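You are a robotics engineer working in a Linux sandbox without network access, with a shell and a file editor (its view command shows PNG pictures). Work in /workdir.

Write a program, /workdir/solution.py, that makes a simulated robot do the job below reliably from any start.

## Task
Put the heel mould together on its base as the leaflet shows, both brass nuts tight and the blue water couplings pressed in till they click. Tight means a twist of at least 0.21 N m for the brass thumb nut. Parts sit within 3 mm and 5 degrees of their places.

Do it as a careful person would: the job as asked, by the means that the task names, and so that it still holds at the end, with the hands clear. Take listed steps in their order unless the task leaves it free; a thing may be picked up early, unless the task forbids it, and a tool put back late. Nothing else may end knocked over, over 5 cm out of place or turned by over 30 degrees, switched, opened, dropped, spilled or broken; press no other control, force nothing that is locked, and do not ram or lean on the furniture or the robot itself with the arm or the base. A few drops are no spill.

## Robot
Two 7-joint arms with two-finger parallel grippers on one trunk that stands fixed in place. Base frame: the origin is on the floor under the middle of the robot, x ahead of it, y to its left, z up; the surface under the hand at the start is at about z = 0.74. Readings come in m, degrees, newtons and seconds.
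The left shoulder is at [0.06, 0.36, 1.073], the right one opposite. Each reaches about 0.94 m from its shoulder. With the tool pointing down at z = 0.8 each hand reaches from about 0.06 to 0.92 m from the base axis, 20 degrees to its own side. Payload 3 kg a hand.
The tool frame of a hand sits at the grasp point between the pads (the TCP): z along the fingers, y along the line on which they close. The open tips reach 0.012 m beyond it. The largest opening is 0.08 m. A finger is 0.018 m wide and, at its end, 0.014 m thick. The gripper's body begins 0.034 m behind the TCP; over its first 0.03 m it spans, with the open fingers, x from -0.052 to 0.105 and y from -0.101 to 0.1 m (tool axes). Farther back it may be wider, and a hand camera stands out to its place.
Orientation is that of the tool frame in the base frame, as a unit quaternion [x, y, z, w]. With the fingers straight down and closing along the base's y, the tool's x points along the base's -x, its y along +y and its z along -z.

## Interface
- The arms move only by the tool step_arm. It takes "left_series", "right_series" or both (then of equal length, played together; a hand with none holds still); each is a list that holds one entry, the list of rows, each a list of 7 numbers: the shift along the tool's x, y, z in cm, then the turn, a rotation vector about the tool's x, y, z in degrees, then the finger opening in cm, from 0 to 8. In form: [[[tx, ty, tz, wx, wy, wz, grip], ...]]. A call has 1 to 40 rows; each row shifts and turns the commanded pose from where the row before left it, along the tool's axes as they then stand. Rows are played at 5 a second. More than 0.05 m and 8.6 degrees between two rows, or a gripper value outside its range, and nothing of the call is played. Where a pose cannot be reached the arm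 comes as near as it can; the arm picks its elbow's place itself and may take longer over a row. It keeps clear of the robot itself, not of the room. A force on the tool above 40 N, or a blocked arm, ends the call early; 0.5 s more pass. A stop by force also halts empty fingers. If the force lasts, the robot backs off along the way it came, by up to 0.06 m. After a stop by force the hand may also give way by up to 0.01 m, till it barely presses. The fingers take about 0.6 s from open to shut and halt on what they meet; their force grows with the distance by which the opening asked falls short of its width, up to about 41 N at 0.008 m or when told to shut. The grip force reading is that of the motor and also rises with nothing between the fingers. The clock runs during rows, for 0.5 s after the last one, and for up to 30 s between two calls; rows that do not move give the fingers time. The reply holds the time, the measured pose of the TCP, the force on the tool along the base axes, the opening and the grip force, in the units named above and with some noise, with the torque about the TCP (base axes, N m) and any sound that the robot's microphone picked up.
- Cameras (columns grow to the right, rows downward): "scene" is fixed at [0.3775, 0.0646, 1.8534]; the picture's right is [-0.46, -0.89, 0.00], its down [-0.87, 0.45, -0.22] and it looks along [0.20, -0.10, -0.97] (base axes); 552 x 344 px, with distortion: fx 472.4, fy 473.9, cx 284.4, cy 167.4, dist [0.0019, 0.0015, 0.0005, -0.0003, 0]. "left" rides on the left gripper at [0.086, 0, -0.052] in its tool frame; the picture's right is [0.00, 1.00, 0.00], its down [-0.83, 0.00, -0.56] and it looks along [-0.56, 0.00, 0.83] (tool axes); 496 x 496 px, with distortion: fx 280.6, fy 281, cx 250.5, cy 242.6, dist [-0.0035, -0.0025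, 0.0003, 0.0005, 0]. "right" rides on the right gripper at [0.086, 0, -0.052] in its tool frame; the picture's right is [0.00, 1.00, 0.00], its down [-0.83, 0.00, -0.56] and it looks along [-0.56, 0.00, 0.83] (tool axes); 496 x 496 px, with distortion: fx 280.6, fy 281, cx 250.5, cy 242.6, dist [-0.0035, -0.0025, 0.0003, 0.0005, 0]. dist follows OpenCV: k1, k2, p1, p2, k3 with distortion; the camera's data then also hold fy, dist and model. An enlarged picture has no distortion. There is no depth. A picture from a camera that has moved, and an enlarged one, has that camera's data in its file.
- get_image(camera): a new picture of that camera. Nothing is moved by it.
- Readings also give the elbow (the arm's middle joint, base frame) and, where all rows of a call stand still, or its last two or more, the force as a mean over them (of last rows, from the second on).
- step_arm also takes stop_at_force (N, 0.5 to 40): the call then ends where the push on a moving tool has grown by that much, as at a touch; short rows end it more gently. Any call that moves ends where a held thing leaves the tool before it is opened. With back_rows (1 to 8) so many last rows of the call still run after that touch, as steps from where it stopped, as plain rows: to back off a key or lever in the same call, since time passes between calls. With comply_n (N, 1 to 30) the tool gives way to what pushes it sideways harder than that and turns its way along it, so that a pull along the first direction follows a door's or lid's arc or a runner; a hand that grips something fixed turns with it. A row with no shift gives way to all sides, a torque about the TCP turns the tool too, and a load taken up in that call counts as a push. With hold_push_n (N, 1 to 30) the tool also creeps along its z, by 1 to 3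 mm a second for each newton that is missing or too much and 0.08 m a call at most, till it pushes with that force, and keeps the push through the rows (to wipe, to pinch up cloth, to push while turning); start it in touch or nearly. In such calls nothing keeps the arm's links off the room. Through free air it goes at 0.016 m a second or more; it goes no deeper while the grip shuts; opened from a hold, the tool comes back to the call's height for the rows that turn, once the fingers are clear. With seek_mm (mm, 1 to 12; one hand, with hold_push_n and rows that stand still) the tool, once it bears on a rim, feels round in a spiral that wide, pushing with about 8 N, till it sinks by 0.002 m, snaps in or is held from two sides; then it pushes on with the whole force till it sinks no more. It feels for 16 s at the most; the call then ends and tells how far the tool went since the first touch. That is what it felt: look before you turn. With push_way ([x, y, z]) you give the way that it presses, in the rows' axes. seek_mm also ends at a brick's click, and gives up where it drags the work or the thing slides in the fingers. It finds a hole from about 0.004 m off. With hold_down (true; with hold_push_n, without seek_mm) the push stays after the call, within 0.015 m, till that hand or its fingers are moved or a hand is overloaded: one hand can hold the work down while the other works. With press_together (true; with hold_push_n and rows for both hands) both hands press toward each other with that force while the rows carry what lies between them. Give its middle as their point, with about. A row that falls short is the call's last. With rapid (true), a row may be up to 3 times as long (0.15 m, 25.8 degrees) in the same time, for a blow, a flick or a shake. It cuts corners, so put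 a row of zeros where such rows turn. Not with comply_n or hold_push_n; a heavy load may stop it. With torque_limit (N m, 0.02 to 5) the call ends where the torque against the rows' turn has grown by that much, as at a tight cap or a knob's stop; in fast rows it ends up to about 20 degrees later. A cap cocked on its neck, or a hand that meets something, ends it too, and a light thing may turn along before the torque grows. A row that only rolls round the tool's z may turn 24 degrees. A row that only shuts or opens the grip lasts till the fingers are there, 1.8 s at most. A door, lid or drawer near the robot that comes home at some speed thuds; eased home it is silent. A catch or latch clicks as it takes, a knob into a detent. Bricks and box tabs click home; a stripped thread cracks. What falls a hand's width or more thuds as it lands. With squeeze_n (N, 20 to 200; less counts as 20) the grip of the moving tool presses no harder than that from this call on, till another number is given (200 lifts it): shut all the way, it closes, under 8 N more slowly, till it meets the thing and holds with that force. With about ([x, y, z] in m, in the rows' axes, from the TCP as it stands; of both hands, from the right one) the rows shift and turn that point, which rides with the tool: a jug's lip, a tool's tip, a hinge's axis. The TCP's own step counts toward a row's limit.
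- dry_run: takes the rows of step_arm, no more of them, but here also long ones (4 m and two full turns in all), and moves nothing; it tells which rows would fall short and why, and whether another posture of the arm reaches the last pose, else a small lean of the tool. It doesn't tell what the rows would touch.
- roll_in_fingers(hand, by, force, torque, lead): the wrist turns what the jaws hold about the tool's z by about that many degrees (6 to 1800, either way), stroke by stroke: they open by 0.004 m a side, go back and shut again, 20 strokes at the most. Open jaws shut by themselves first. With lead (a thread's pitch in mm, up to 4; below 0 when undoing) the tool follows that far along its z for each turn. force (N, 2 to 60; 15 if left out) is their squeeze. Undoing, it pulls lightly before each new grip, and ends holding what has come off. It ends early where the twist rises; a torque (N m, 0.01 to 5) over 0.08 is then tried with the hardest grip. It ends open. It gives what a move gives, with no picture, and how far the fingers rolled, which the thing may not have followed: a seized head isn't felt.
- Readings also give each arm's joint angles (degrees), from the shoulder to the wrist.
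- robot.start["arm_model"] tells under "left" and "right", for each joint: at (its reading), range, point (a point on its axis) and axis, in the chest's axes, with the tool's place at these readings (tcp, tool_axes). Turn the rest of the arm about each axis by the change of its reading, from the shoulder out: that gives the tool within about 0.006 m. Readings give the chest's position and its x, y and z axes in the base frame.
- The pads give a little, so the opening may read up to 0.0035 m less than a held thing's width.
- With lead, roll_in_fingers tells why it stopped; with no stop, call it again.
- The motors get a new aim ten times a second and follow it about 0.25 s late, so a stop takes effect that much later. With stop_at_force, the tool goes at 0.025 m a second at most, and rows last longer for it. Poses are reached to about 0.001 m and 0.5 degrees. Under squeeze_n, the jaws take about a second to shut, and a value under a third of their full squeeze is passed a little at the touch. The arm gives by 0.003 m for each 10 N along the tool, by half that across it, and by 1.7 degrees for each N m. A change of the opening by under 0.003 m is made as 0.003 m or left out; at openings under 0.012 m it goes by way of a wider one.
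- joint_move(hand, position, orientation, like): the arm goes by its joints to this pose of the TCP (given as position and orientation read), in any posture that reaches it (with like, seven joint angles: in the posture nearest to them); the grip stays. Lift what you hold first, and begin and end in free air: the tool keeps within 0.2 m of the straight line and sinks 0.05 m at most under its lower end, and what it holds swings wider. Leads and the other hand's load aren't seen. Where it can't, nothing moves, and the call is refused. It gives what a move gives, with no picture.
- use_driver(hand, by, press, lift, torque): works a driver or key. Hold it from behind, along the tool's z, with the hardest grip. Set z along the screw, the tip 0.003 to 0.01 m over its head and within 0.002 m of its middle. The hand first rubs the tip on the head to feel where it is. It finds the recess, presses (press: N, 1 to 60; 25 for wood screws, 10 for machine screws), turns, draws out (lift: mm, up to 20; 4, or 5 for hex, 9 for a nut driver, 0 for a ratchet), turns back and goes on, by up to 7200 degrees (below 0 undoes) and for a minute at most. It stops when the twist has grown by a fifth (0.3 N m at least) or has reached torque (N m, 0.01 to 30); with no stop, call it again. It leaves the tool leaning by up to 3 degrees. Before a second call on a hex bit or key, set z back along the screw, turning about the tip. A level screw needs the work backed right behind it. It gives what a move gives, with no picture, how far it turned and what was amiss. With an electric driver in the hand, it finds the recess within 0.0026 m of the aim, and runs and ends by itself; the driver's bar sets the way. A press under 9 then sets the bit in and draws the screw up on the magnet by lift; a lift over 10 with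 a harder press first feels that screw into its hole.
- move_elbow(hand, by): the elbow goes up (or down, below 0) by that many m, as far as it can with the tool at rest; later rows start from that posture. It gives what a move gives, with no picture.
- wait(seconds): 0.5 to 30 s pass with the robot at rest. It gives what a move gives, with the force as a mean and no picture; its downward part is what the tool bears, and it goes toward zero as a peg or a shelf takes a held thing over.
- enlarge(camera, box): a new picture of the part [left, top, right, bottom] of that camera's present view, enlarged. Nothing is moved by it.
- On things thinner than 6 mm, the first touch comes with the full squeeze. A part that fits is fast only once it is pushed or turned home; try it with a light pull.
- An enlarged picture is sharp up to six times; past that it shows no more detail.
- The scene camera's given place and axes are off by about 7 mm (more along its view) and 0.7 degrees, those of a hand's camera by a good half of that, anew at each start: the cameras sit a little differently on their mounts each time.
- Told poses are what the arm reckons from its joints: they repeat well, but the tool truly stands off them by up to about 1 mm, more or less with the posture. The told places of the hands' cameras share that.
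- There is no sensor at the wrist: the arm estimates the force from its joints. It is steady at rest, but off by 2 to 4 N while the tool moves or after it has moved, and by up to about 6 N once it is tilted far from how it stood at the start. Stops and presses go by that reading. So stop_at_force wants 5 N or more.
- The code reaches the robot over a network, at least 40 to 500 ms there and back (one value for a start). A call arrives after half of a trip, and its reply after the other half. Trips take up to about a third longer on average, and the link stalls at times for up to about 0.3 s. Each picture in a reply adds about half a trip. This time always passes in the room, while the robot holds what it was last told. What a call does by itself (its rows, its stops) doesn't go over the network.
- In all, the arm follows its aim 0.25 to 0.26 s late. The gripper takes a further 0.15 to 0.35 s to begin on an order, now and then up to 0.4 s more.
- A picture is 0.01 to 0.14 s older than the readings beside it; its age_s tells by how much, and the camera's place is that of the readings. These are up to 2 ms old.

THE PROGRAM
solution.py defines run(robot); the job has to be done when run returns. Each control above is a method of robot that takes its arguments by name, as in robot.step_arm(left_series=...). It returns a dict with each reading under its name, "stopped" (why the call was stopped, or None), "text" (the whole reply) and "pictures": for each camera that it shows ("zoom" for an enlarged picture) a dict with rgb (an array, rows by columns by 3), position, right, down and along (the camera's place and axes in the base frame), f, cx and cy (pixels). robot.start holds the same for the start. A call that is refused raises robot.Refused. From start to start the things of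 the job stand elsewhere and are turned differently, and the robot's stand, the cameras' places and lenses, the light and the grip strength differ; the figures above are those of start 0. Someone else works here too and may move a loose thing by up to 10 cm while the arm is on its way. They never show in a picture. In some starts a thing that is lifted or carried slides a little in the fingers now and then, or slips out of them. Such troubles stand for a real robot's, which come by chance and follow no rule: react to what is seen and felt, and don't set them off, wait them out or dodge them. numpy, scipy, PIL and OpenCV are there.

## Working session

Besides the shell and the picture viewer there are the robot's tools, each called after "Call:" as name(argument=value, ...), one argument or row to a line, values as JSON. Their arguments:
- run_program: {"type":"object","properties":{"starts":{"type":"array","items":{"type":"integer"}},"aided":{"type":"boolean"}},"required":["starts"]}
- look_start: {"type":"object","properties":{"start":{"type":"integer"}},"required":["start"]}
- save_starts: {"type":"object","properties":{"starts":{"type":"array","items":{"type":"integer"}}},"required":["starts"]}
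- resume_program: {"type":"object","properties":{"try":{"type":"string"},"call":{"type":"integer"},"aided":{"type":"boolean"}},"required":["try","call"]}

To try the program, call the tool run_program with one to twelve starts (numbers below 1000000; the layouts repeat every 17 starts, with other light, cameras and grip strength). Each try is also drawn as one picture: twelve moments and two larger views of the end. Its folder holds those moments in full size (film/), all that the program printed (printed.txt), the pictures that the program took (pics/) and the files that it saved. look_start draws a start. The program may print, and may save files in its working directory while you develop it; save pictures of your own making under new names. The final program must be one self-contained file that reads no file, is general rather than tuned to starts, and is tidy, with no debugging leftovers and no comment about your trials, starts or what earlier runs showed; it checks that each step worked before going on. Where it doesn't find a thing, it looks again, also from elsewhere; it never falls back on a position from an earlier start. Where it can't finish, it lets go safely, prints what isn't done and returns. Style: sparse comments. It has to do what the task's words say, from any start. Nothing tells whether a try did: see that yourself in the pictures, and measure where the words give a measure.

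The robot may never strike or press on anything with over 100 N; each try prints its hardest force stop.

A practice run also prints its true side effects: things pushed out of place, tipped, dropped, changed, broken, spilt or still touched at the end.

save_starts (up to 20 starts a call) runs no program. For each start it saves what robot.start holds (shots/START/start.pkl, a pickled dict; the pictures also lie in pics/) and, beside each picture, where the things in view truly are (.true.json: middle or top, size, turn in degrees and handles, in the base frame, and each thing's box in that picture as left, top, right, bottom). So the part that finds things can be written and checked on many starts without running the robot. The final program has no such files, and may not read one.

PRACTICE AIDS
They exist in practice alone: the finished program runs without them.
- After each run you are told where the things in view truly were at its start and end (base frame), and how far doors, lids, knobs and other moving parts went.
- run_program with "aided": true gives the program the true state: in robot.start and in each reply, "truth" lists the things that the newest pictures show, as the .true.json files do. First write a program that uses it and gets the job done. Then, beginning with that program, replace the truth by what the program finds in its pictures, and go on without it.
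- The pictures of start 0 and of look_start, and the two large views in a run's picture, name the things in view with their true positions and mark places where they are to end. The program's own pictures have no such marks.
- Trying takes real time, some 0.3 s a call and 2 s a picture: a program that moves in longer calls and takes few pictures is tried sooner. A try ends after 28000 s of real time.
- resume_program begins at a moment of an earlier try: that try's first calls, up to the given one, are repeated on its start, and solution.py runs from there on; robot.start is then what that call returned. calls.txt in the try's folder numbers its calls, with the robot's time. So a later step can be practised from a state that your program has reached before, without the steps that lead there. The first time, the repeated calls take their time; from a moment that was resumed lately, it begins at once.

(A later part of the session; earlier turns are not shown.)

```bash
cd /workdir && cat src/h_job.py
```

```text
class Job:
    def __init__(self, robot):
        state = dict(robot.start)
        self.arms = [Arm(robot, state, side) for side in ('left', 'right')]
        self.bench = Bench(self.arms)
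        self.planner, self.worker = Planner(self.bench, self.arms), Worker(self.bench, self.arms)

    def halves(self, arm, pose):
        self.worker.travel(arm, pose)
        return [arm.view(5, 30, 295, 320), arm.view(200, 30, 490, 320)]

    def find_base(self):
        views = []
        for x, y in ((0.5, 0), (0.6, 0.2), (0.55, -0.15), (0.42, 0.1)):
            views += self.halves(self.arms[0], Pose(attitude(0, 8), (x, y, TABLE + 0.4)))
            for pose in slabs(views, DARK, 90, 300, 22, np.arange(-45, 46, 2.5), 3):
                pose = settle(BASE, pose, views[-2:], Relief.BARE, 8, (-2, 0, 2), LOOSE)
                if judge(BASE, pose, views[-2:], Relief.BARE, 1).good:
                    return Pose(turn(Z, heading(pose.R[:, 0])), (*pose.p[:2], TABLE))
        raise Trouble('the base is not to be seen')

    def sweep(self, base, round_base=False):
        """Pictures of the whole table."""
        views = []
        for arm in self.arms:
            k = arm.sign
            for x, y, lean in ((-0.2, 0.1, 14), (-0.18, 0.31, 14), (0, 0.31, 12), (0.15, 0.3, 6), (0.25, 0.3, -2),
                               (0.14, 0.1, 6), (-0.02, 0.1, 14)):
                with contextlib.suppress(Trouble):
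                    views += self.halves(arm, arm.aiming(base((x, k * y, 0)), 0.35, attitude(0, lean)))
            for yaw, lean in ((60, 5), (-80, 5), (-170, 15)) if round_base else ():
                with contextlib.suppress(Trouble):
                    self.worker.travel(arm, arm.aiming(base((0, k * 0.04, 0.03)), 0.25, attitude(k * yaw, lean)))
                    views += [arm.look(base((0, k * y, 0.03)), 0.2) for y in (0.09, -0.04)]
        return views

    def comb(self, base):
        """Closer pictures of the table, from several sides."""
        return [view for y in (0.33, 0.11, -0.11, -0.33) for x in (0.2, 0.04, -0.12, -0.28)
                for view in self.worker.peer(base((x, y, 0.02)), 0.25, 0.28)]

    def survey(self):
        bench, base = self.bench, self.find_base()
        views = self.sweep(base, True)
        bench.map_table(views)
        bench.base = bench.add(BASE, calibrate(views, base))
        bench.add(LEAFLET, settle(LEAFLET, bench.base.pose.shifted(0.193 * X), views, bench.solids(), 30, (-3, 0, 3)))
        bench.find(views)
        bench.map_clutter(views)
        for _ in self.hunch_looks(4, []):
            bench.map_clutter(views)

    def hunch_looks(self, most, followed, lead=None):
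        """Close looks where something like a missing part was seen, the nearer to a lead the sooner."""
        bench = self.bench
        for _ in range(most):
            hunches = [(merit - (0 if lead is None else np.linalg.norm(point - lead) / 0.1), shape, point)
                       for merit, shape, point in bench.hunches
                       if shape in bench.missing() and all(np.linalg.norm((point - old)[:2]) > 0.02 for old in followed)]
            if hunches:
                _, shape, point = max(hunches, key=lambda hunch: hunch[0])
                note('hunch', shape.name, point.round(3), _)
                followed.append(point)
                views = self.worker.close_views(shape, point)
                bench.find(views)
                yield
                if shape in bench.missing() and views:
                    bench.find_kind(shape, views, 2, [point[:2]])
                    yield

    def base_looks(self, shape, lead):
        """Close looks at the mould, where a part may have fallen into its slot or hardly shows by its colour."""
        bench, base = self.bench, self.bench.base.pose
        for y in sorted((-0.1, 0, 0.1), key=lambda y: np.linalg.norm(base((0, y, 0)) - lead)):
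            views = self.worker.peer(base((0, y, 0.05)), 0.22, 0.19, 3)
            bench.review(views)
            for slot in self.empty(self.step()):
                if slot.shape in bench.missing() and abs(slot.local.p[1] - y) < 0.06:
                    bench.find_in_socket(slot.shape, bench.place_of(slot), views, 0.55)
                    yield
            bench.find(views)
            yield
            if shape in (PIN, SEAT, PILLAR) and views:
                bench.find_kind(shape, views, 2, base(grid((-0.036, 0, 0.036), y + np.array((-0.034, 0, 0.034)), [0]))[:, :2])
                yield

    def looks(self, shape, lead, rounds):
        """Looks for a part, first where it was last seen, then all over the table; yields after each."""
        bench, base, followed = self.bench, self.bench.base.pose, []
        near = (np.abs(base.local(lead)[:2]) < (0.1, 0.2)).all()
        for n in range(rounds):
            bench.update(self.sweep(base) if n % 2 else self.comb(base) if n else self.worker.peer(lead, 0.27, 0.32))
            yield
            if n == (0 if near else 1) and PLATE not in bench.missing():
                yield from self.base_looks(shape, lead)
            yield from self.hunch_looks(4 if n else 1, followed, lead)

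    def search(self, shape, needed=True):
        """A part that is not needed yet is sought less long; it may turn up when other things are moved."""
        bench, known = self.bench, list(self.bench.things)
        lead = np.r_[bench.leads[-1][:2], TABLE + 0.02] if bench.leads else bench.base.pose.p
        bench.hunches, bench.leads = [], []
        for _ in self.looks(shape, lead, 5 if needed else 2):
            for thing in bench.loose():
                if thing not in known and thing.shape is not PLATE:
                    known.append(thing)
                    bench.verify(thing, self.worker.close_views(thing.shape, thing.middle))
            if shape not in bench.missing():
                return
        if needed:
            raise Halt(f'the {shape.name} is not to be found')

    def persist(self, done, step, tries):
        """Repeats a step till it is done, whatever goes wrong in it."""
        for _ in range(tries):
            if done():
                return
            try:
                self.unload() if self.worker.held else step()
            except Trouble as trouble:
                print('Retrying:', trouble)
            checkpoint(self)
        if not done():
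            raise Halt('too many tries')

    def carry(self, moves):
        move = moves[0]
        try:
            self.worker.transfer(move)
        except Mishap:
            self.planner.failed.append((move.grasp, 0.5))
            raise
        except Trouble:
            self.planner.failed += [(move.grasp, 3), (move.goal.pose @ move.held.inv(), 2)]
            raise

    def unload(self):
        self.carry(self.planner.unloading(self.worker.move, self.worker.held))

    def put_aside(self, thing, depth=0):
        """One move toward getting a thing onto a free part of the table."""
        riders = self.bench.riders(thing)
        if riders:
            return self.put_aside(riders[0], depth)
        moves = self.planner.aside(thing)
        self.carry(moves) if moves else self.make_room(thing, depth)

    def make_room(self, thing, depth=0):
        near = sorted((t for t in self.bench.loose() if t is not thing), key=lambda t: np.linalg.norm(t.middle - thing.middle))[:5]
        for group in [[t] for t in near] + [near[:n] for n in range(2, len(near) + 1)]:
            if depth < 2 and self.planner.can_take(thing, group):
                return self.put_aside(group[0], depth + 1)
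        self.bench.doubt(thing)
        raise Trouble(f'no grip is found on the {thing.shape.name}')

    def plate_is_near(self):
        return any(self.bench.base.pose.local(p.middle)[0] < 0 and lies_flat(PLATE, p.pose) for p in self.bench.all(PLATE))

    def fetch_plate(self):
        """Once the blocks stand, there is no room for a hand between them and the leaflet."""
        bench = self.bench
        if not bench.all(PLATE):
            return self.search(PLATE)
        plate = bench.all(PLATE)[0]
        centre = bench.base.pose.local(plate.middle)
        hindering = bench.riders(plate)
        moves = [] if hindering else self.planner.aside(plate)
        if moves:
            return self.carry(moves)
        for thing in bench.loose():
            x, y, _ = bench.base.pose.local(thing.middle)
            if thing is not plate and 0.04 < x < centre[0] and abs(y - centre[1]) < 0.15 + thing.shape.radius:
                hindering.append(thing)
        if hindering:
            return self.put_aside(hindering[0])
        pulls = self.planner.pulls(plate)
        self.worker.pull(plate, pulls[0]) if pulls else self.make_room(plate)

    def empty(self, slots, tries=3):
        """The slots that are not done, but for those whose part has been given so many tries to make it fast."""
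        filled = [thing.slot for thing in self.bench.things if thing.done or thing.tries >= tries]
        return [slot for slot in slots if slot not in filled]

    def step(self):
        """The first step of the leaflet that is not done."""
        return next((step for step in STEPS if self.empty(step)), [])

    def fill(self):
        """One move toward doing that step."""
        bench, slots = self.bench, self.empty(self.step())
        shape = slots[0].shape
        for thing in bench.things:
            if thing.slot in slots:
                return self.worker.secure(thing)
        loose = [thing for thing in bench.loose() if thing.shape is shape]
        if not loose or bench.leads and bench.missing():
            return self.search(shape if shape in bench.missing() else bench.missing()[0], not loose)
        for thing, slot in itertools.product(loose, slots):
            if shape.alike(thing.pose, bench.place_of(slot)):
                thing.pose, thing.slot = shape.nearest(bench.place_of(slot), thing.pose), slot
                return self.worker.secure(thing)
        free = [thing for thing in loose if not bench.riders(thing)]
        strays = bench.riders(bench.base)
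        moves = sorted((move for thing in free for move in self.planner.into(thing, slots)[:1]),
                       key=lambda move: move.cost - 8 * (move.thing in strays))
        strays = [thing for thing in strays if not moves or thing is not moves[0].thing]
        if strays:
            return self.put_aside(strays[0])
        for thing in free:
            if not moves or moves[0].cost > 7:
                moves = sorted(moves + self.planner.by_way_of_table(thing, slots)[:1], key=lambda move: move.cost)
        if moves:
            return self.carry(moves)
        self.make_room(free[0]) if free else self.put_aside(bench.riders(loose[0])[0])

    def assemble(self):
        if not any(thing.slot for thing in self.bench.things):
            self.persist(self.plate_is_near, self.fetch_plate, 25)
        self.persist(lambda: not self.step(), self.fill, 120)

    def finish(self):
        for release in (self.unload, self.unload, self.worker.abandon):
            with contextlib.suppress(Trouble):
                if self.worker.held:
                    release()
        for arm in self.arms:
            with contextlib.suppress(Trouble):
                self.worker.park(arm)
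        undone = self.empty([slot for step in STEPS for slot in step], np.inf)
        print('Not done: ' + ', '.join(slot.name for slot in undone) if undone else 'The mould is assembled.')


def run(robot):
    job = Job(robot)
    try:
        job.survey()
        job.assemble()
    except (Trouble, Halt) as trouble:
        print('Giving up:', trouble)
    job.finish()
```

```bash
cd /workdir && cat src/e_bench.py
```

```text
CELL = 2 * MM
COUNTS = {RACK: 2, PLATE: 1, PIN: 2, CAVITY: 4, LOCK: 2, SEAT: 2, PILLAR: 2, NUT: 2, SPRUE: 2, COUPLING: 2}
MAIN_STUFF = {CAVITY: GREY, SEAT: DARK, LOCK: BRASS, NUT: BRASS, SPRUE: COPPER, COUPLING: BLUE, PIN: DARK, PILLAR: GREY}


class Thing:
    def __init__(self, shape, pose):
        self.shape, self.pose, self.slot = shape, pose, None
        self.fast, self.done, self.high, self.tries = False, False, 0.0, 0

    @property
    def middle(self):
        return self.pose(self.shape.middle)

    @property
    def height(self):
        return height_of(self.shape, self.pose)


def height_of(shape, pose):
    """How high over the table its lowest point is, in mm."""
    return (pose(shape.hull)[:, 2].min() - TABLE) / MM


def laid(shape, R):
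    """The attitudes in which a part can rest, each reached from this one by the shortest turn; the nearest first."""
    if shape.period:
        ups = [*np.eye(3), *-np.eye(3)]
    else:
        ups = [turn(Z, heading(R[2])) @ (np.hypot(*rest[2, :2]), 0, rest[2, 2]) for rest in shape.rests]
    return [swing(R @ up, Z) @ R for up in sorted(ups, key=lambda up: -up @ R[2])]


def lies_flat(shape, pose):
    """Whether it rests on the table itself."""
    return height_of(shape, pose) < 1.5 and angle(laid(shape, pose.R)[0][2], pose.R[2]) < (1 if shape is PLATE else 2.5)


def squared(shape, pose):
    """The pose put into the way of resting that it is close to, if there is one, and onto the table if it is that low."""
    axis = max(pose.R.T if shape.period else pose.R.T[2:], key=lambda a: abs(a[2]))
    if abs(axis[2]) > (0.9998 if shape is PLATE else 0.99):
        pose = pose.turned(swing(axis * np.sign(axis[2]), Z), pose(shape.middle))
    return shape.resting(pose.R, pose(shape.middle), TABLE) if height_of(shape, pose) < 1.5 else pose


def best_fit(fits):
    return max(fits, key=lambda fit: fit[0].weight, default=(Verdict(0, 0, -9), None))


def cell_of(points):
    """Rows and columns in the maps made by from_above."""
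    cells = np.clip(np.round((points[..., :2] - Relief.LOW) / CELL).astype(int), 0, np.array(Relief.SIZE) // 2 - 1)
    return cells[..., 0], cells[..., 1]


def from_above(views, layers, height):
    """The mean of the views' layers on a level plane, and how many views show each cell."""
    size = (Relief.SIZE[1] // 2, Relief.SIZE[0] // 2)
    total = np.zeros((*size[::-1], 2), np.float32)
    for view, (layer, valid) in zip(views, layers):
        camera = view.camera
        lens = np.c_[view.f / 2 * np.eye(3)[:, :2], np.r_[(view.centre - 0.5) / 2, 1]]
        H = lens @ np.c_[camera.R[1] * CELL, camera.R[0] * CELL, camera.local(np.r_[Relief.LOW, TABLE + height * MM])]
        both = np.dstack([layer * valid / 255, valid]).astype(np.float32)
        total += cv2.warpPerspective(both, H, size, flags=cv2.WARP_INVERSE_MAP | cv2.INTER_LINEAR)
    return total[..., 0] / np.maximum(total[..., 1], 0.5), total[..., 1]


def tints(views, stuff):
    return [(view.stuff[stuff], view.hand > 1) for view in views]


def peaks(image, apart, least, most=30):
    """The places (in m) of the highest local maxima of a map made by from_above."""
    rows, cols = np.nonzero((image >= cv2.dilate(image, disc(apart))) & (image > least))
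    found = []
    for i in np.argsort(-image[rows, cols]):
        place = Relief.LOW + CELL * np.array([rows[i], cols[i]])
        if len(found) < most and all(np.linalg.norm(place - other) > apart * CELL for other in found):
            found.append(place)
    return found


def specks(views, stuff):
    """Points in space at which several views agree on a small patch of one colour."""
    heights, layers = np.arange(12, 150, 4), tints(views, stuff)
    maps = np.array([cv2.GaussianBlur(share * (count > 1.5), (0, 0), 3) for share, count in (from_above(views, layers, h) for h in heights)])
    return [np.r_[p, TABLE + heights[maps[(..., *cell_of(p))].argmax()] * MM] for p in peaks(maps.max(0), 12, 0.3, 8)]


def slabs(views, stuff, width, length, height, yaws, most):
    """Rough poses of oblongs of one colour on the mat."""
    tint, mat = from_above(views, tints(views, stuff), height)[0], from_above(views, tints(views, MAT), height)[0]
    half = int(np.hypot(width, length) / 4 + 12)
    cells = grid(range(-half, half + 1), range(-half, half + 1), [0]) * 2
    best, best_yaw = np.zeros((2, *tint.shape), np.float32)
    for yaw in yaws:
        out = (np.abs(cells @ turn(Z, yaw))[:, :2] - (width / 2, length / 2)).max(1).reshape(2 * half + 1, -1)
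        inner, halo = (out < 0) / (out < 0).sum(), ((out > 2) & (out < 16)) / ((out > 2) & (out < 16)).sum()
        score = cv2.filter2D(tint - 0.3 * mat, -1, inner - halo)
        best_yaw[score > best], best = yaw, np.maximum(score, best)
    return [Pose(turn(Z, best_yaw[cell_of(p)]), (*p, TABLE)) for p in peaks(best, 30, 0.4, most)]


def calibrate(views, base):
    """Finds how each camera truly sits on its hand, from where the base appears in its pictures."""
    arms, bare = list({view.arm.side: view.arm for view in views}.values()), Relief()
    views = [v for v in views if v.find(base(BASE.points))[2].mean() > 0.3]
    spread = np.tile([3, 3, 7, 6, 6, 6, 0.6, 0.6, 0.6], len(arms))

    def unpack(x):
        own = dict(zip(arms, x[3:].reshape(-1, 9) * MM))
        return (Pose(turn(Z, x[2]) @ first.R, first.p + (x[0] * MM, x[1] * MM, 0)),
                {arm: Pose().twisted(own[arm][:6], np.zeros(3)) for arm in arms}, {arm: own[arm][6:] for arm in arms})

    def misses(x):
        pose, mounts, bias = unpack(x)
        off = np.concatenate([((v.pixel(pose(marks) + bias[v.arm], v.told @ mounts[v.arm]) - seen) * scale).ravel()
                              for v, marks, seen, scale in sightings]) / 0.4
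        return np.r_[np.sign(off) * np.sqrt(4 * np.log1p(off ** 2 / 4)), x[3:] / spread]

    first, x = base, np.zeros(3 + len(spread))
    for reach, turns, doubt in ((16, (-2, 0, 2), (4, 4, 3, 0.4, 0.4, 2)), (4.5, (0,), (2, 2, 1, 0.2, 0.2, 1)),
                                (0, (0,), (1, 1, 0.5, 0.1, 0.1, 0.3))):
        sightings = []
        for view in views:
            pose = settle(BASE, base, [view], bare, reach, turns, doubt)
            if judge(BASE, pose, [view], bare, 0.7).edges > 0.4:
                shown = BASE.points[view.find(pose(BASE.points))[2]]
                marks = shown.mean(0) + np.outer((-1, 1), Y * shown[:, 1].std())
                scale = np.linalg.norm(pose(marks[0]) - view.camera.p) / view.f / MM
                sightings.append((view, marks, view.pixel(pose(marks)), scale))
        if min(sum(s[0].arm is arm for s in sightings) for arm in arms) < 4:
            raise Trouble('the base is not seen well enough to calibrate the cameras')
        x = least_squares(misses, x).x
        base, mounts, _ = unpack(x)
        for arm in arms:
            arm.mount = mounts[arm]
    note('calibrate', len(sightings), len(views), x[3:].round(1), np.abs(misses(x)[:4 * len(sightings)]).mean() * 0.4)
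    return base


def silhouette(view, things, grow=2):
    mask = np.zeros(view.hand.shape, np.uint8)
    for thing in things:
        for piece in thing.shape.pieces:
            points = thing.pose(piece)
            if view.camera.local(points)[:, 2].min() > 0.01:
                cv2.fillConvexPoly(mask, cv2.convexHull((view.pixel(points) / 2).astype(np.int32)), 1)
    depth = (view.camera.p[2] - TABLE) / max(0.3, -view.camera.R[2, 2])
    return cv2.dilate(mask, disc(min(10, int(grow * MM * view.f / depth / 2) + 1))) > 0


def blends_in(thing, views, layers):
    """The share of a thing's surroundings that has its own colour."""
    around = [np.zeros(1)]
    for view, (layer, valid) in zip(views, layers):
        if view.find(thing.middle)[2]:
            around.append(layer[silhouette(view, [thing], 6) & ~silhouette(view, [thing], 2) & valid])
    return np.concatenate(around).mean() / 255


def best_views(views, point, most):
    """Those that show the point largest, and not at their rim."""
    around = point + corners((-8, -8, 0), (8, 8, 0)) * MM
    shown = [v for v in views if v.find(around)[2].all()]
    return sorted(shown, key=lambda v: np.linalg.norm(point - v.camera.p) / v.f)[:most]


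class Bench:
    """What is known to stand on the table."""

    def __init__(self, arms):
        self.arms, self.things, self.base = arms, [], None
        self.leads, self.hunches, self.mirages = [], [], []
        self.clutter = np.zeros(Relief.SIZE, np.float32)
        self.top = np.ones((Relief.SIZE[0] // 2, Relief.SIZE[1] // 2), np.uint8)

    def add(self, shape, pose):
        self.things.append(Thing(shape, pose))
        return self.things[-1]

    def all(self, shape):
        return [thing for thing in self.things if thing.shape is shape]

    def missing(self):
        return [shape for shape, count in COUNTS.items() if len(self.all(shape)) < count]

    def loose(self):
        return [t for t in self.things if t.slot is None and t.shape not in (BASE, LEAFLET, RACK)]

    def lose(self, thing):
        self.things.remove(thing)
        self.leads.append(thing.middle)

    def doubt(self, thing):
        """Forgets a thing that may never have been there."""
        self.mirages.append((thing.shape, thing.middle))
        self.lose(thing)

    def riders(self, thing):
        """The loose parts that lie on it."""
        own = Relief([thing])
        return [t for t in self.loose() if t.height > thing.height + 2 and (own.map[own.cells(t.pose(t.shape.hull))] > 0).any()]

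    def relief(self, *but, least=0.0):
        return Relief([thing for thing in self.things if thing not in but], np.maximum(self.clutter, least))

    def solids(self, *but):
        return Relief([thing for thing in self.things if thing not in but])

    def overlaps(self, shape, pose, *but):
        skin = pose(shape.skin[:200] - 1.4 * MM * shape.normals[:200])
        for thing in self.things:
            if thing not in but and np.linalg.norm(thing.middle - skin[0]) < thing.shape.radius + 2 * shape.radius:
                if thing.shape.inside(thing.pose.local(skin)).mean() > 0.04:
                    return True
        return False

    def find_large(self, shape, views, poses):
        """Adds the racks or the plate at those of the poses that the views bear out."""
        relief = self.solids()
        for verdict, pose in sorted(((judge(shape, pose, views, relief, 0.7), pose) for pose in poses), key=lambda f: -f[0].weight):
            note('  large', shape.name, pose.p.round(4), heading(pose.R[:, 0]), angle(pose.R[:, 2], Z), *verdict)
            free = self.plausible(shape, pose) and not self.overlaps(shape, pose, *self.loose())
            if verdict.good and shape in self.missing() and free:
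                note('found', shape.name)
                self.add(shape, pose)

    def find_racks(self, views):
        poses = slabs(views, WOOD, 44, 164, 26, np.arange(0, 180, 5), 6) if RACK in self.missing() else ()
        self.find_large(RACK, views, [settle(RACK, pose, views, self.solids(), 7, (-2, 0, 2)) for pose in poses])

    def find_plate(self, views):
        """By its outline if it lies on the mat, by its two blue rings if it lies on other things."""
        if PLATE not in self.missing():
            return
        relief = self.solids()
        poses = [settle(PLATE, pose, views, relief, 7, (-2, 0, 2)) for pose in slabs(views, GREY, 52, 286, 12, np.arange(0, 180, 2.5), 6)]
        for a, b in itertools.combinations(specks(views, BLUE), 2):
            if abs(np.linalg.norm(a - b) / MM - 2 * PORT_Y) < 10:
                y, near = unit(a - b), best_views(views, (a + b) / 2, 6)
                x = unit(np.cross(y, Z))
                rolled = [Pose(np.c_[x, y, np.cross(x, y)] @ turn(Y, roll), (a + b) / 2) @ Pose(p=-0.015 * Z) for roll in range(-48, 49, 8)]
                rough = ranked(PLATE, rolled, square(4, 2, range(-6, 7, 2)), near, relief, 150, 1.5)[0][1]
                poses.append(squared(PLATE, refine(PLATE, refine(PLATE, rough, near, relief, LOOSE, (4, 3)), views, relief, LOOSE)))
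        self.find_large(PLATE, views, poses)

    def map_table(self, views):
        mat = from_above(views, tints(views, MAT), 0)[0] > 0.7
        _, labels, stats, _ = cv2.connectedComponentsWithStats(cv2.erode(mat.astype(np.uint8), disc(2)))
        rows, cols = np.nonzero(labels == 1 + stats[1:, cv2.CC_STAT_AREA].argmax())
        self.top = cv2.fillConvexPoly(np.zeros_like(self.top), cv2.convexHull(np.c_[cols, rows].astype(np.int32)), 1)

    @property
    def rim(self):
        """A map of how far it is to the table's edge."""
        return cv2.distanceTransform(self.top, cv2.DIST_L2, 5) * CELL

    def map_clutter(self, views):
        """Whatever is not mat and not a known thing is taken to fill all the room that the pictures leave it."""
        layers = [(np.uint8(255) * (view.stuff[MAT] < 100), (view.hand > 1) & ~silhouette(view, self.things, 4)) for view in views]
        clutter, standing = np.zeros(self.top.shape, np.float32), None
        for height in range(5, 80, 10):
            share, count = from_above(views, layers, height)
            filled = cv2.morphologyEx(((share > 0.8) & (count > 0.9) & (self.top > 0)).astype(np.uint8), cv2.MORPH_OPEN, disc(3))
            standing = cv2.dilate(filled, disc(8)) if standing is None else standing
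            clutter[(filled & standing) > 0] = (height + 10) * MM
        self.clutter = cv2.resize(clutter, Relief.SIZE[::-1], interpolation=cv2.INTER_NEAREST)

    def plausible(self, shape, pose):
        middle = pose(shape.middle)
        x, y, _ = self.all(LEAFLET)[0].pose.local(middle)
        return (self.rim[cell_of(middle)] > 8 * MM and height_of(shape, pose) > -2 and (x < 0.003 or abs(y) > 0.205)
                and min(np.linalg.norm(middle - arm.shoulder) for arm in self.arms) < 0.97
                and sum(other is shape and np.linalg.norm(middle - place) < 0.015 for other, place in self.mirages) < 2)

    def identify(self, shape, spot, views, relief, rests, floors=(0,), reach=12, tilted=False):
        """The pose of a part near the spot that the pictures bear out best, with their verdict."""
        views, fits = best_views(views, np.r_[spot[:2], TABLE + 0.015 + np.mean(floors) * MM], 4), []
        for pose in hunt(shape, rests, spot, views[:3], relief, reach * max(1, shape.radius / 0.025), floors, tilted) if views else ():
            raised = tilted or height_of(shape, pose) > 2
            pose = refine(shape, pose, views, relief, LOOSE if raised else FLAT)
            if self.plausible(shape, pose) and not self.overlaps(shape, pose):
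                verdict, odd = judge(shape, pose, views, relief, 0.6), abs(pose.R[2, 2] - shape.rests[0][2, 2]) > 0.1
                fits.append((verdict._replace(weight=verdict.weight - 0.5 * (int(odd) + raised + tilted)), pose))
        return best_fit(fits)

    def examine(self, shape, spot, views, relief, depth, reach=12):
        """The best fit near a spot. Depth 0 tries the usual way of lying first, 1 all flat ways, 2 tilted ones too."""
        fits = [self.identify(shape, spot, views, relief, shape.rests if depth else shape.rests[:1], reach=reach)]
        if not depth and fits[0][0].weight > 0:
            fits.append(self.identify(shape, fits[0][1](shape.middle), views, relief, shape.rests[1:], reach=8))
        under = -relief.gap(np.r_[spot[:2], TABLE] + square(reach + (depth == 2) * shape.radius / MM / 2, 4)) / MM
        under = np.where(under < 100, under, 0)
        low, high = max(0, min(under.min(), under.max() - 30)), under.max()
        if high > 3 and (depth or fits[0][0].weight > 0):
            floors = np.arange(high, max(low, high - 33, 2), -3)
            fits.append(self.identify(shape, spot, views, relief, shape.rests, np.union1d(floors, np.round(under)), reach))
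        if depth == 2 and high > 3 and best_fit(fits)[0].edges < 0.7:
            floors = np.arange(max(0, low - 14), high + 4, 4)
            fits.append(self.identify(shape, spot, views, relief, shape.tilts, floors, reach, True))
        return best_fit(fits)

    def refit(self, thing, views):
        """A known thing's pose in new views, with their verdict; where they are in doubt, other ways of lying are tried too."""
        shape, old, relief = thing.shape, squared(thing.shape, thing.pose), self.solids(thing)
        doubt = FLAT if lies_flat(shape, old) else LOOSE if len(views) > 1 else (2, 2, 1, 1, 1, 4)
        pose = settle(shape, old, views, relief, 5, doubt=doubt)
        verdict = judge(shape, pose, views, relief, 0.6)
        if shape is not PLATE and (verdict.edges < 0.78 or old.R[2, 2] < 0.9):
            self.things.remove(thing)
            if len(views) > 1:
                other = self.examine(shape, thing.middle, views, relief, 1 + (verdict.edges < 0.65))
            else:
                other = self.identify(shape, thing.middle, views, relief, shape.rests, (max(0, thing.height),))
            self.things.append(thing)
            if other[0].edges > verdict.edges + 0.05:
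                return other
        return verdict, pose

    def verify(self, thing, views):
        """Keeps a new find only if close views of it bear it out."""
        verdict, pose = self.refit(thing, views)
        note('  verify', thing.shape.name, pose(thing.shape.middle).round(3), *verdict, *thing.shape.apart(pose, thing.pose))
        if verdict.firm:
            thing.pose = pose
        else:
            self.mirages.append((thing.shape, thing.middle))
            self.things.remove(thing)

    def review(self, views):
        """Forgets the things that the views show to be gone."""
        for thing in [thing for thing in self.things if thing.shape not in (BASE, LEAFLET)]:
            shape, relief, edges = thing.shape, self.solids(thing), []
            for view in best_views(views, thing.middle, 3):
                shown = sum(len(s.points) for s in sights(shape, thing.pose, [view], relief))
                if shown > max(20, 0.25 * len(shape.points)) and np.linalg.norm(thing.middle - view.camera.p) < 0.42:
                    edges.append(judge(shape, settle(shape, thing.pose, [view], relief, 3), [view], relief, 0.7).edges)
            note('  review', thing.shape.name, np.round(edges, 2)) if edges and max(edges) < 0.6 else 0
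            if edges and max(edges) < 0.42 and (len(edges) > 1 or not thing.slot):
                note('gone', thing.shape.name, thing.middle.round(3))
                self.lose(thing)

    def update(self, views):
        """A plate that is not accounted for would hide things and be mistaken for others, so it comes first."""
        self.find_plate(views)
        if PLATE not in self.missing():
            self.review(views)
            self.find(views)

    def seating(self, thing, views):
        """The pose of a part that should be in its slot, but may sit high or aside; with the share of its edges seen."""
        shape, relief, fits = thing.shape, self.solids(thing), []
        for shifts, doubt in ((np.zeros((1, 3)), (0.5, 0.5, 1)), (square(0, 1, range(28)), (0.4, 0.4, 3)), (square(12, 1.5), (3, 3, 0.4))):
            start = thing.pose.shifted(shifts[scan(shape, thing.pose, shifts, views, relief, 100).argmax()])
            pose = refine(shape, start, views, relief, (*doubt, 1, 1, 1))
            fits.append((judge(shape, pose, views, relief).edges - 0.04 * len(fits), pose))
        shot(views[-1], [(shape, max(fits, key=lambda fit: fit[0])[1])], 'seat')
        note('  seated', np.round([f[0] for f in fits], 2), ((max(fits, key=lambda fit: fit[0])[1](shape.middle) - thing.middle) / MM).round(1), thing.fast)
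        return max(fits, key=lambda fit: fit[0])

    def place_of(self, slot):
        return self.all(slot.host)[0].pose @ slot.local

    def find_in_socket(self, shape, place, views, least):
        """Adds a part that stands in a hole, even askew or not all the way down."""
        views, relief, pivot = best_views(views, place(shape.middle), 4), self.solids(), place.p + 0.01 * Z
        poses = [place] + [place.turned(turn(level(way), lean), pivot) for lean in (4, 8, 12) for way in range(0, 360, 240 // lean)]
        fits = []
        for rough in [place] + [pose for _, pose in ranked(shape, poses, square(1.5, 1.5, range(0, 16, 2)), views, relief)[:3]]:
            pose = refine(shape, rough, views, relief, (1, 1, 2, 1.5, 1.5, 1))
            verdict = judge(shape, pose, views, relief, 0.7)
            if self.plausible(shape, pose) and not self.overlaps(shape, pose, *self.all(RACK)) and verdict.weight > 2.2:
                fits.append((verdict._replace(weight=verdict.edges - 0.1 * (rough is not place)), pose))
        verdict, pose = best_fit(fits)
        note('  socket', shape.name, place.p.round(3), pose and angle(pose.R[:, 2], Z), pose and (pose.p[2] - place.p[2]) / MM, *verdict)
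        if verdict.edges > least:
            self.add(shape, pose)

    def find(self, views):
        """Adds missing things that the views show: on the mat first, then on top of other things."""
        self.find_racks(views)
        self.find_plate(views)
        for rack, end in itertools.product(self.all(RACK), (-1, 1)):
            place = rack.pose @ Pose(p=(0, end * 0.06, 0.004))
            if PILLAR in self.missing() and not self.overlaps(PILLAR, place, rack):
                self.find_in_socket(PILLAR, place, views, 0.45)
        for depth, shape in itertools.product((0, 1), MAIN_STUFF):
            if shape in self.missing() and views:
                self.find_kind(shape, views, depth)

    def find_kind(self, shape, views, depth, spots=None):
        """Fits a kind of part at the spots, or else where its colour shows; what comes close is kept as a hunch."""
        stuff, relief = MAIN_STUFF[shape], self.solids()
        hiding = [t for t in self.things if not depth or t.shape is LEAFLET or (t.shape.stuff == stuff).mean() > 0.5]
        masks = [silhouette(view, hiding) for view in views]
        layers = [(view.stuff[stuff] * ~mask, (view.hand > 1) & ~mask) for view, mask in zip(views, masks)]
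        tall, size = np.ptp(shape.hull[:, 2]) / MM, min(shape.radius, 0.03) / CELL
        heights = range(8, 130, 12) if depth else (12,) if shape is PILLAR else (0.9 * tall, 0.5 * tall)
        maps = (from_above(views, layers, height)[0] for height in heights)
        blobs = np.max([cv2.GaussianBlur(t, (0, 0), size / 3) - cv2.GaussianBlur(t, (0, 0), size * 1.2) * 1.5 for t in maps], 0)
        if spots is None:
            spots = peaks(blobs * self.top, max(5, int(size / 2)), 0.12, 3 + 3 * (COUNTS[shape] - len(self.all(shape))))
        fits = [(*self.examine(shape, spot, views, relief, depth, 12 + 4 * depth), spot) for spot in spots]
        for verdict, pose, spot in sorted(fits, key=lambda fit: -fit[0].weight):
            blend = 0.3 if pose is None else blends_in(Thing(shape, pose), views, layers)
            good = verdict.good and verdict.weight > (3.5, 2.2, 3)[depth] and (blend < 0.35 or verdict.edges > 0.7 - depth / 20)
            if pose is not None: note('found' if good else '  no', shape.name, pose(shape.middle).round(4), int(angle(pose.R[:, 2], Z)), *verdict, blend, depth)
            if good and shape in self.missing() and not self.overlaps(shape, pose):
                self.add(shape, pose)
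            elif depth < 2 and (pose is None or not self.overlaps(shape, pose)):
                point = pose(shape.middle) if verdict.weight > 0.8 else np.r_[spot, TABLE + 0.012 - relief.gap(np.r_[spot, TABLE])]
                self.hunches.append((max(verdict.weight, 0) + 3 * blobs[cell_of(spot)] - 3 * blend - 1.5 * depth, shape, point))
```

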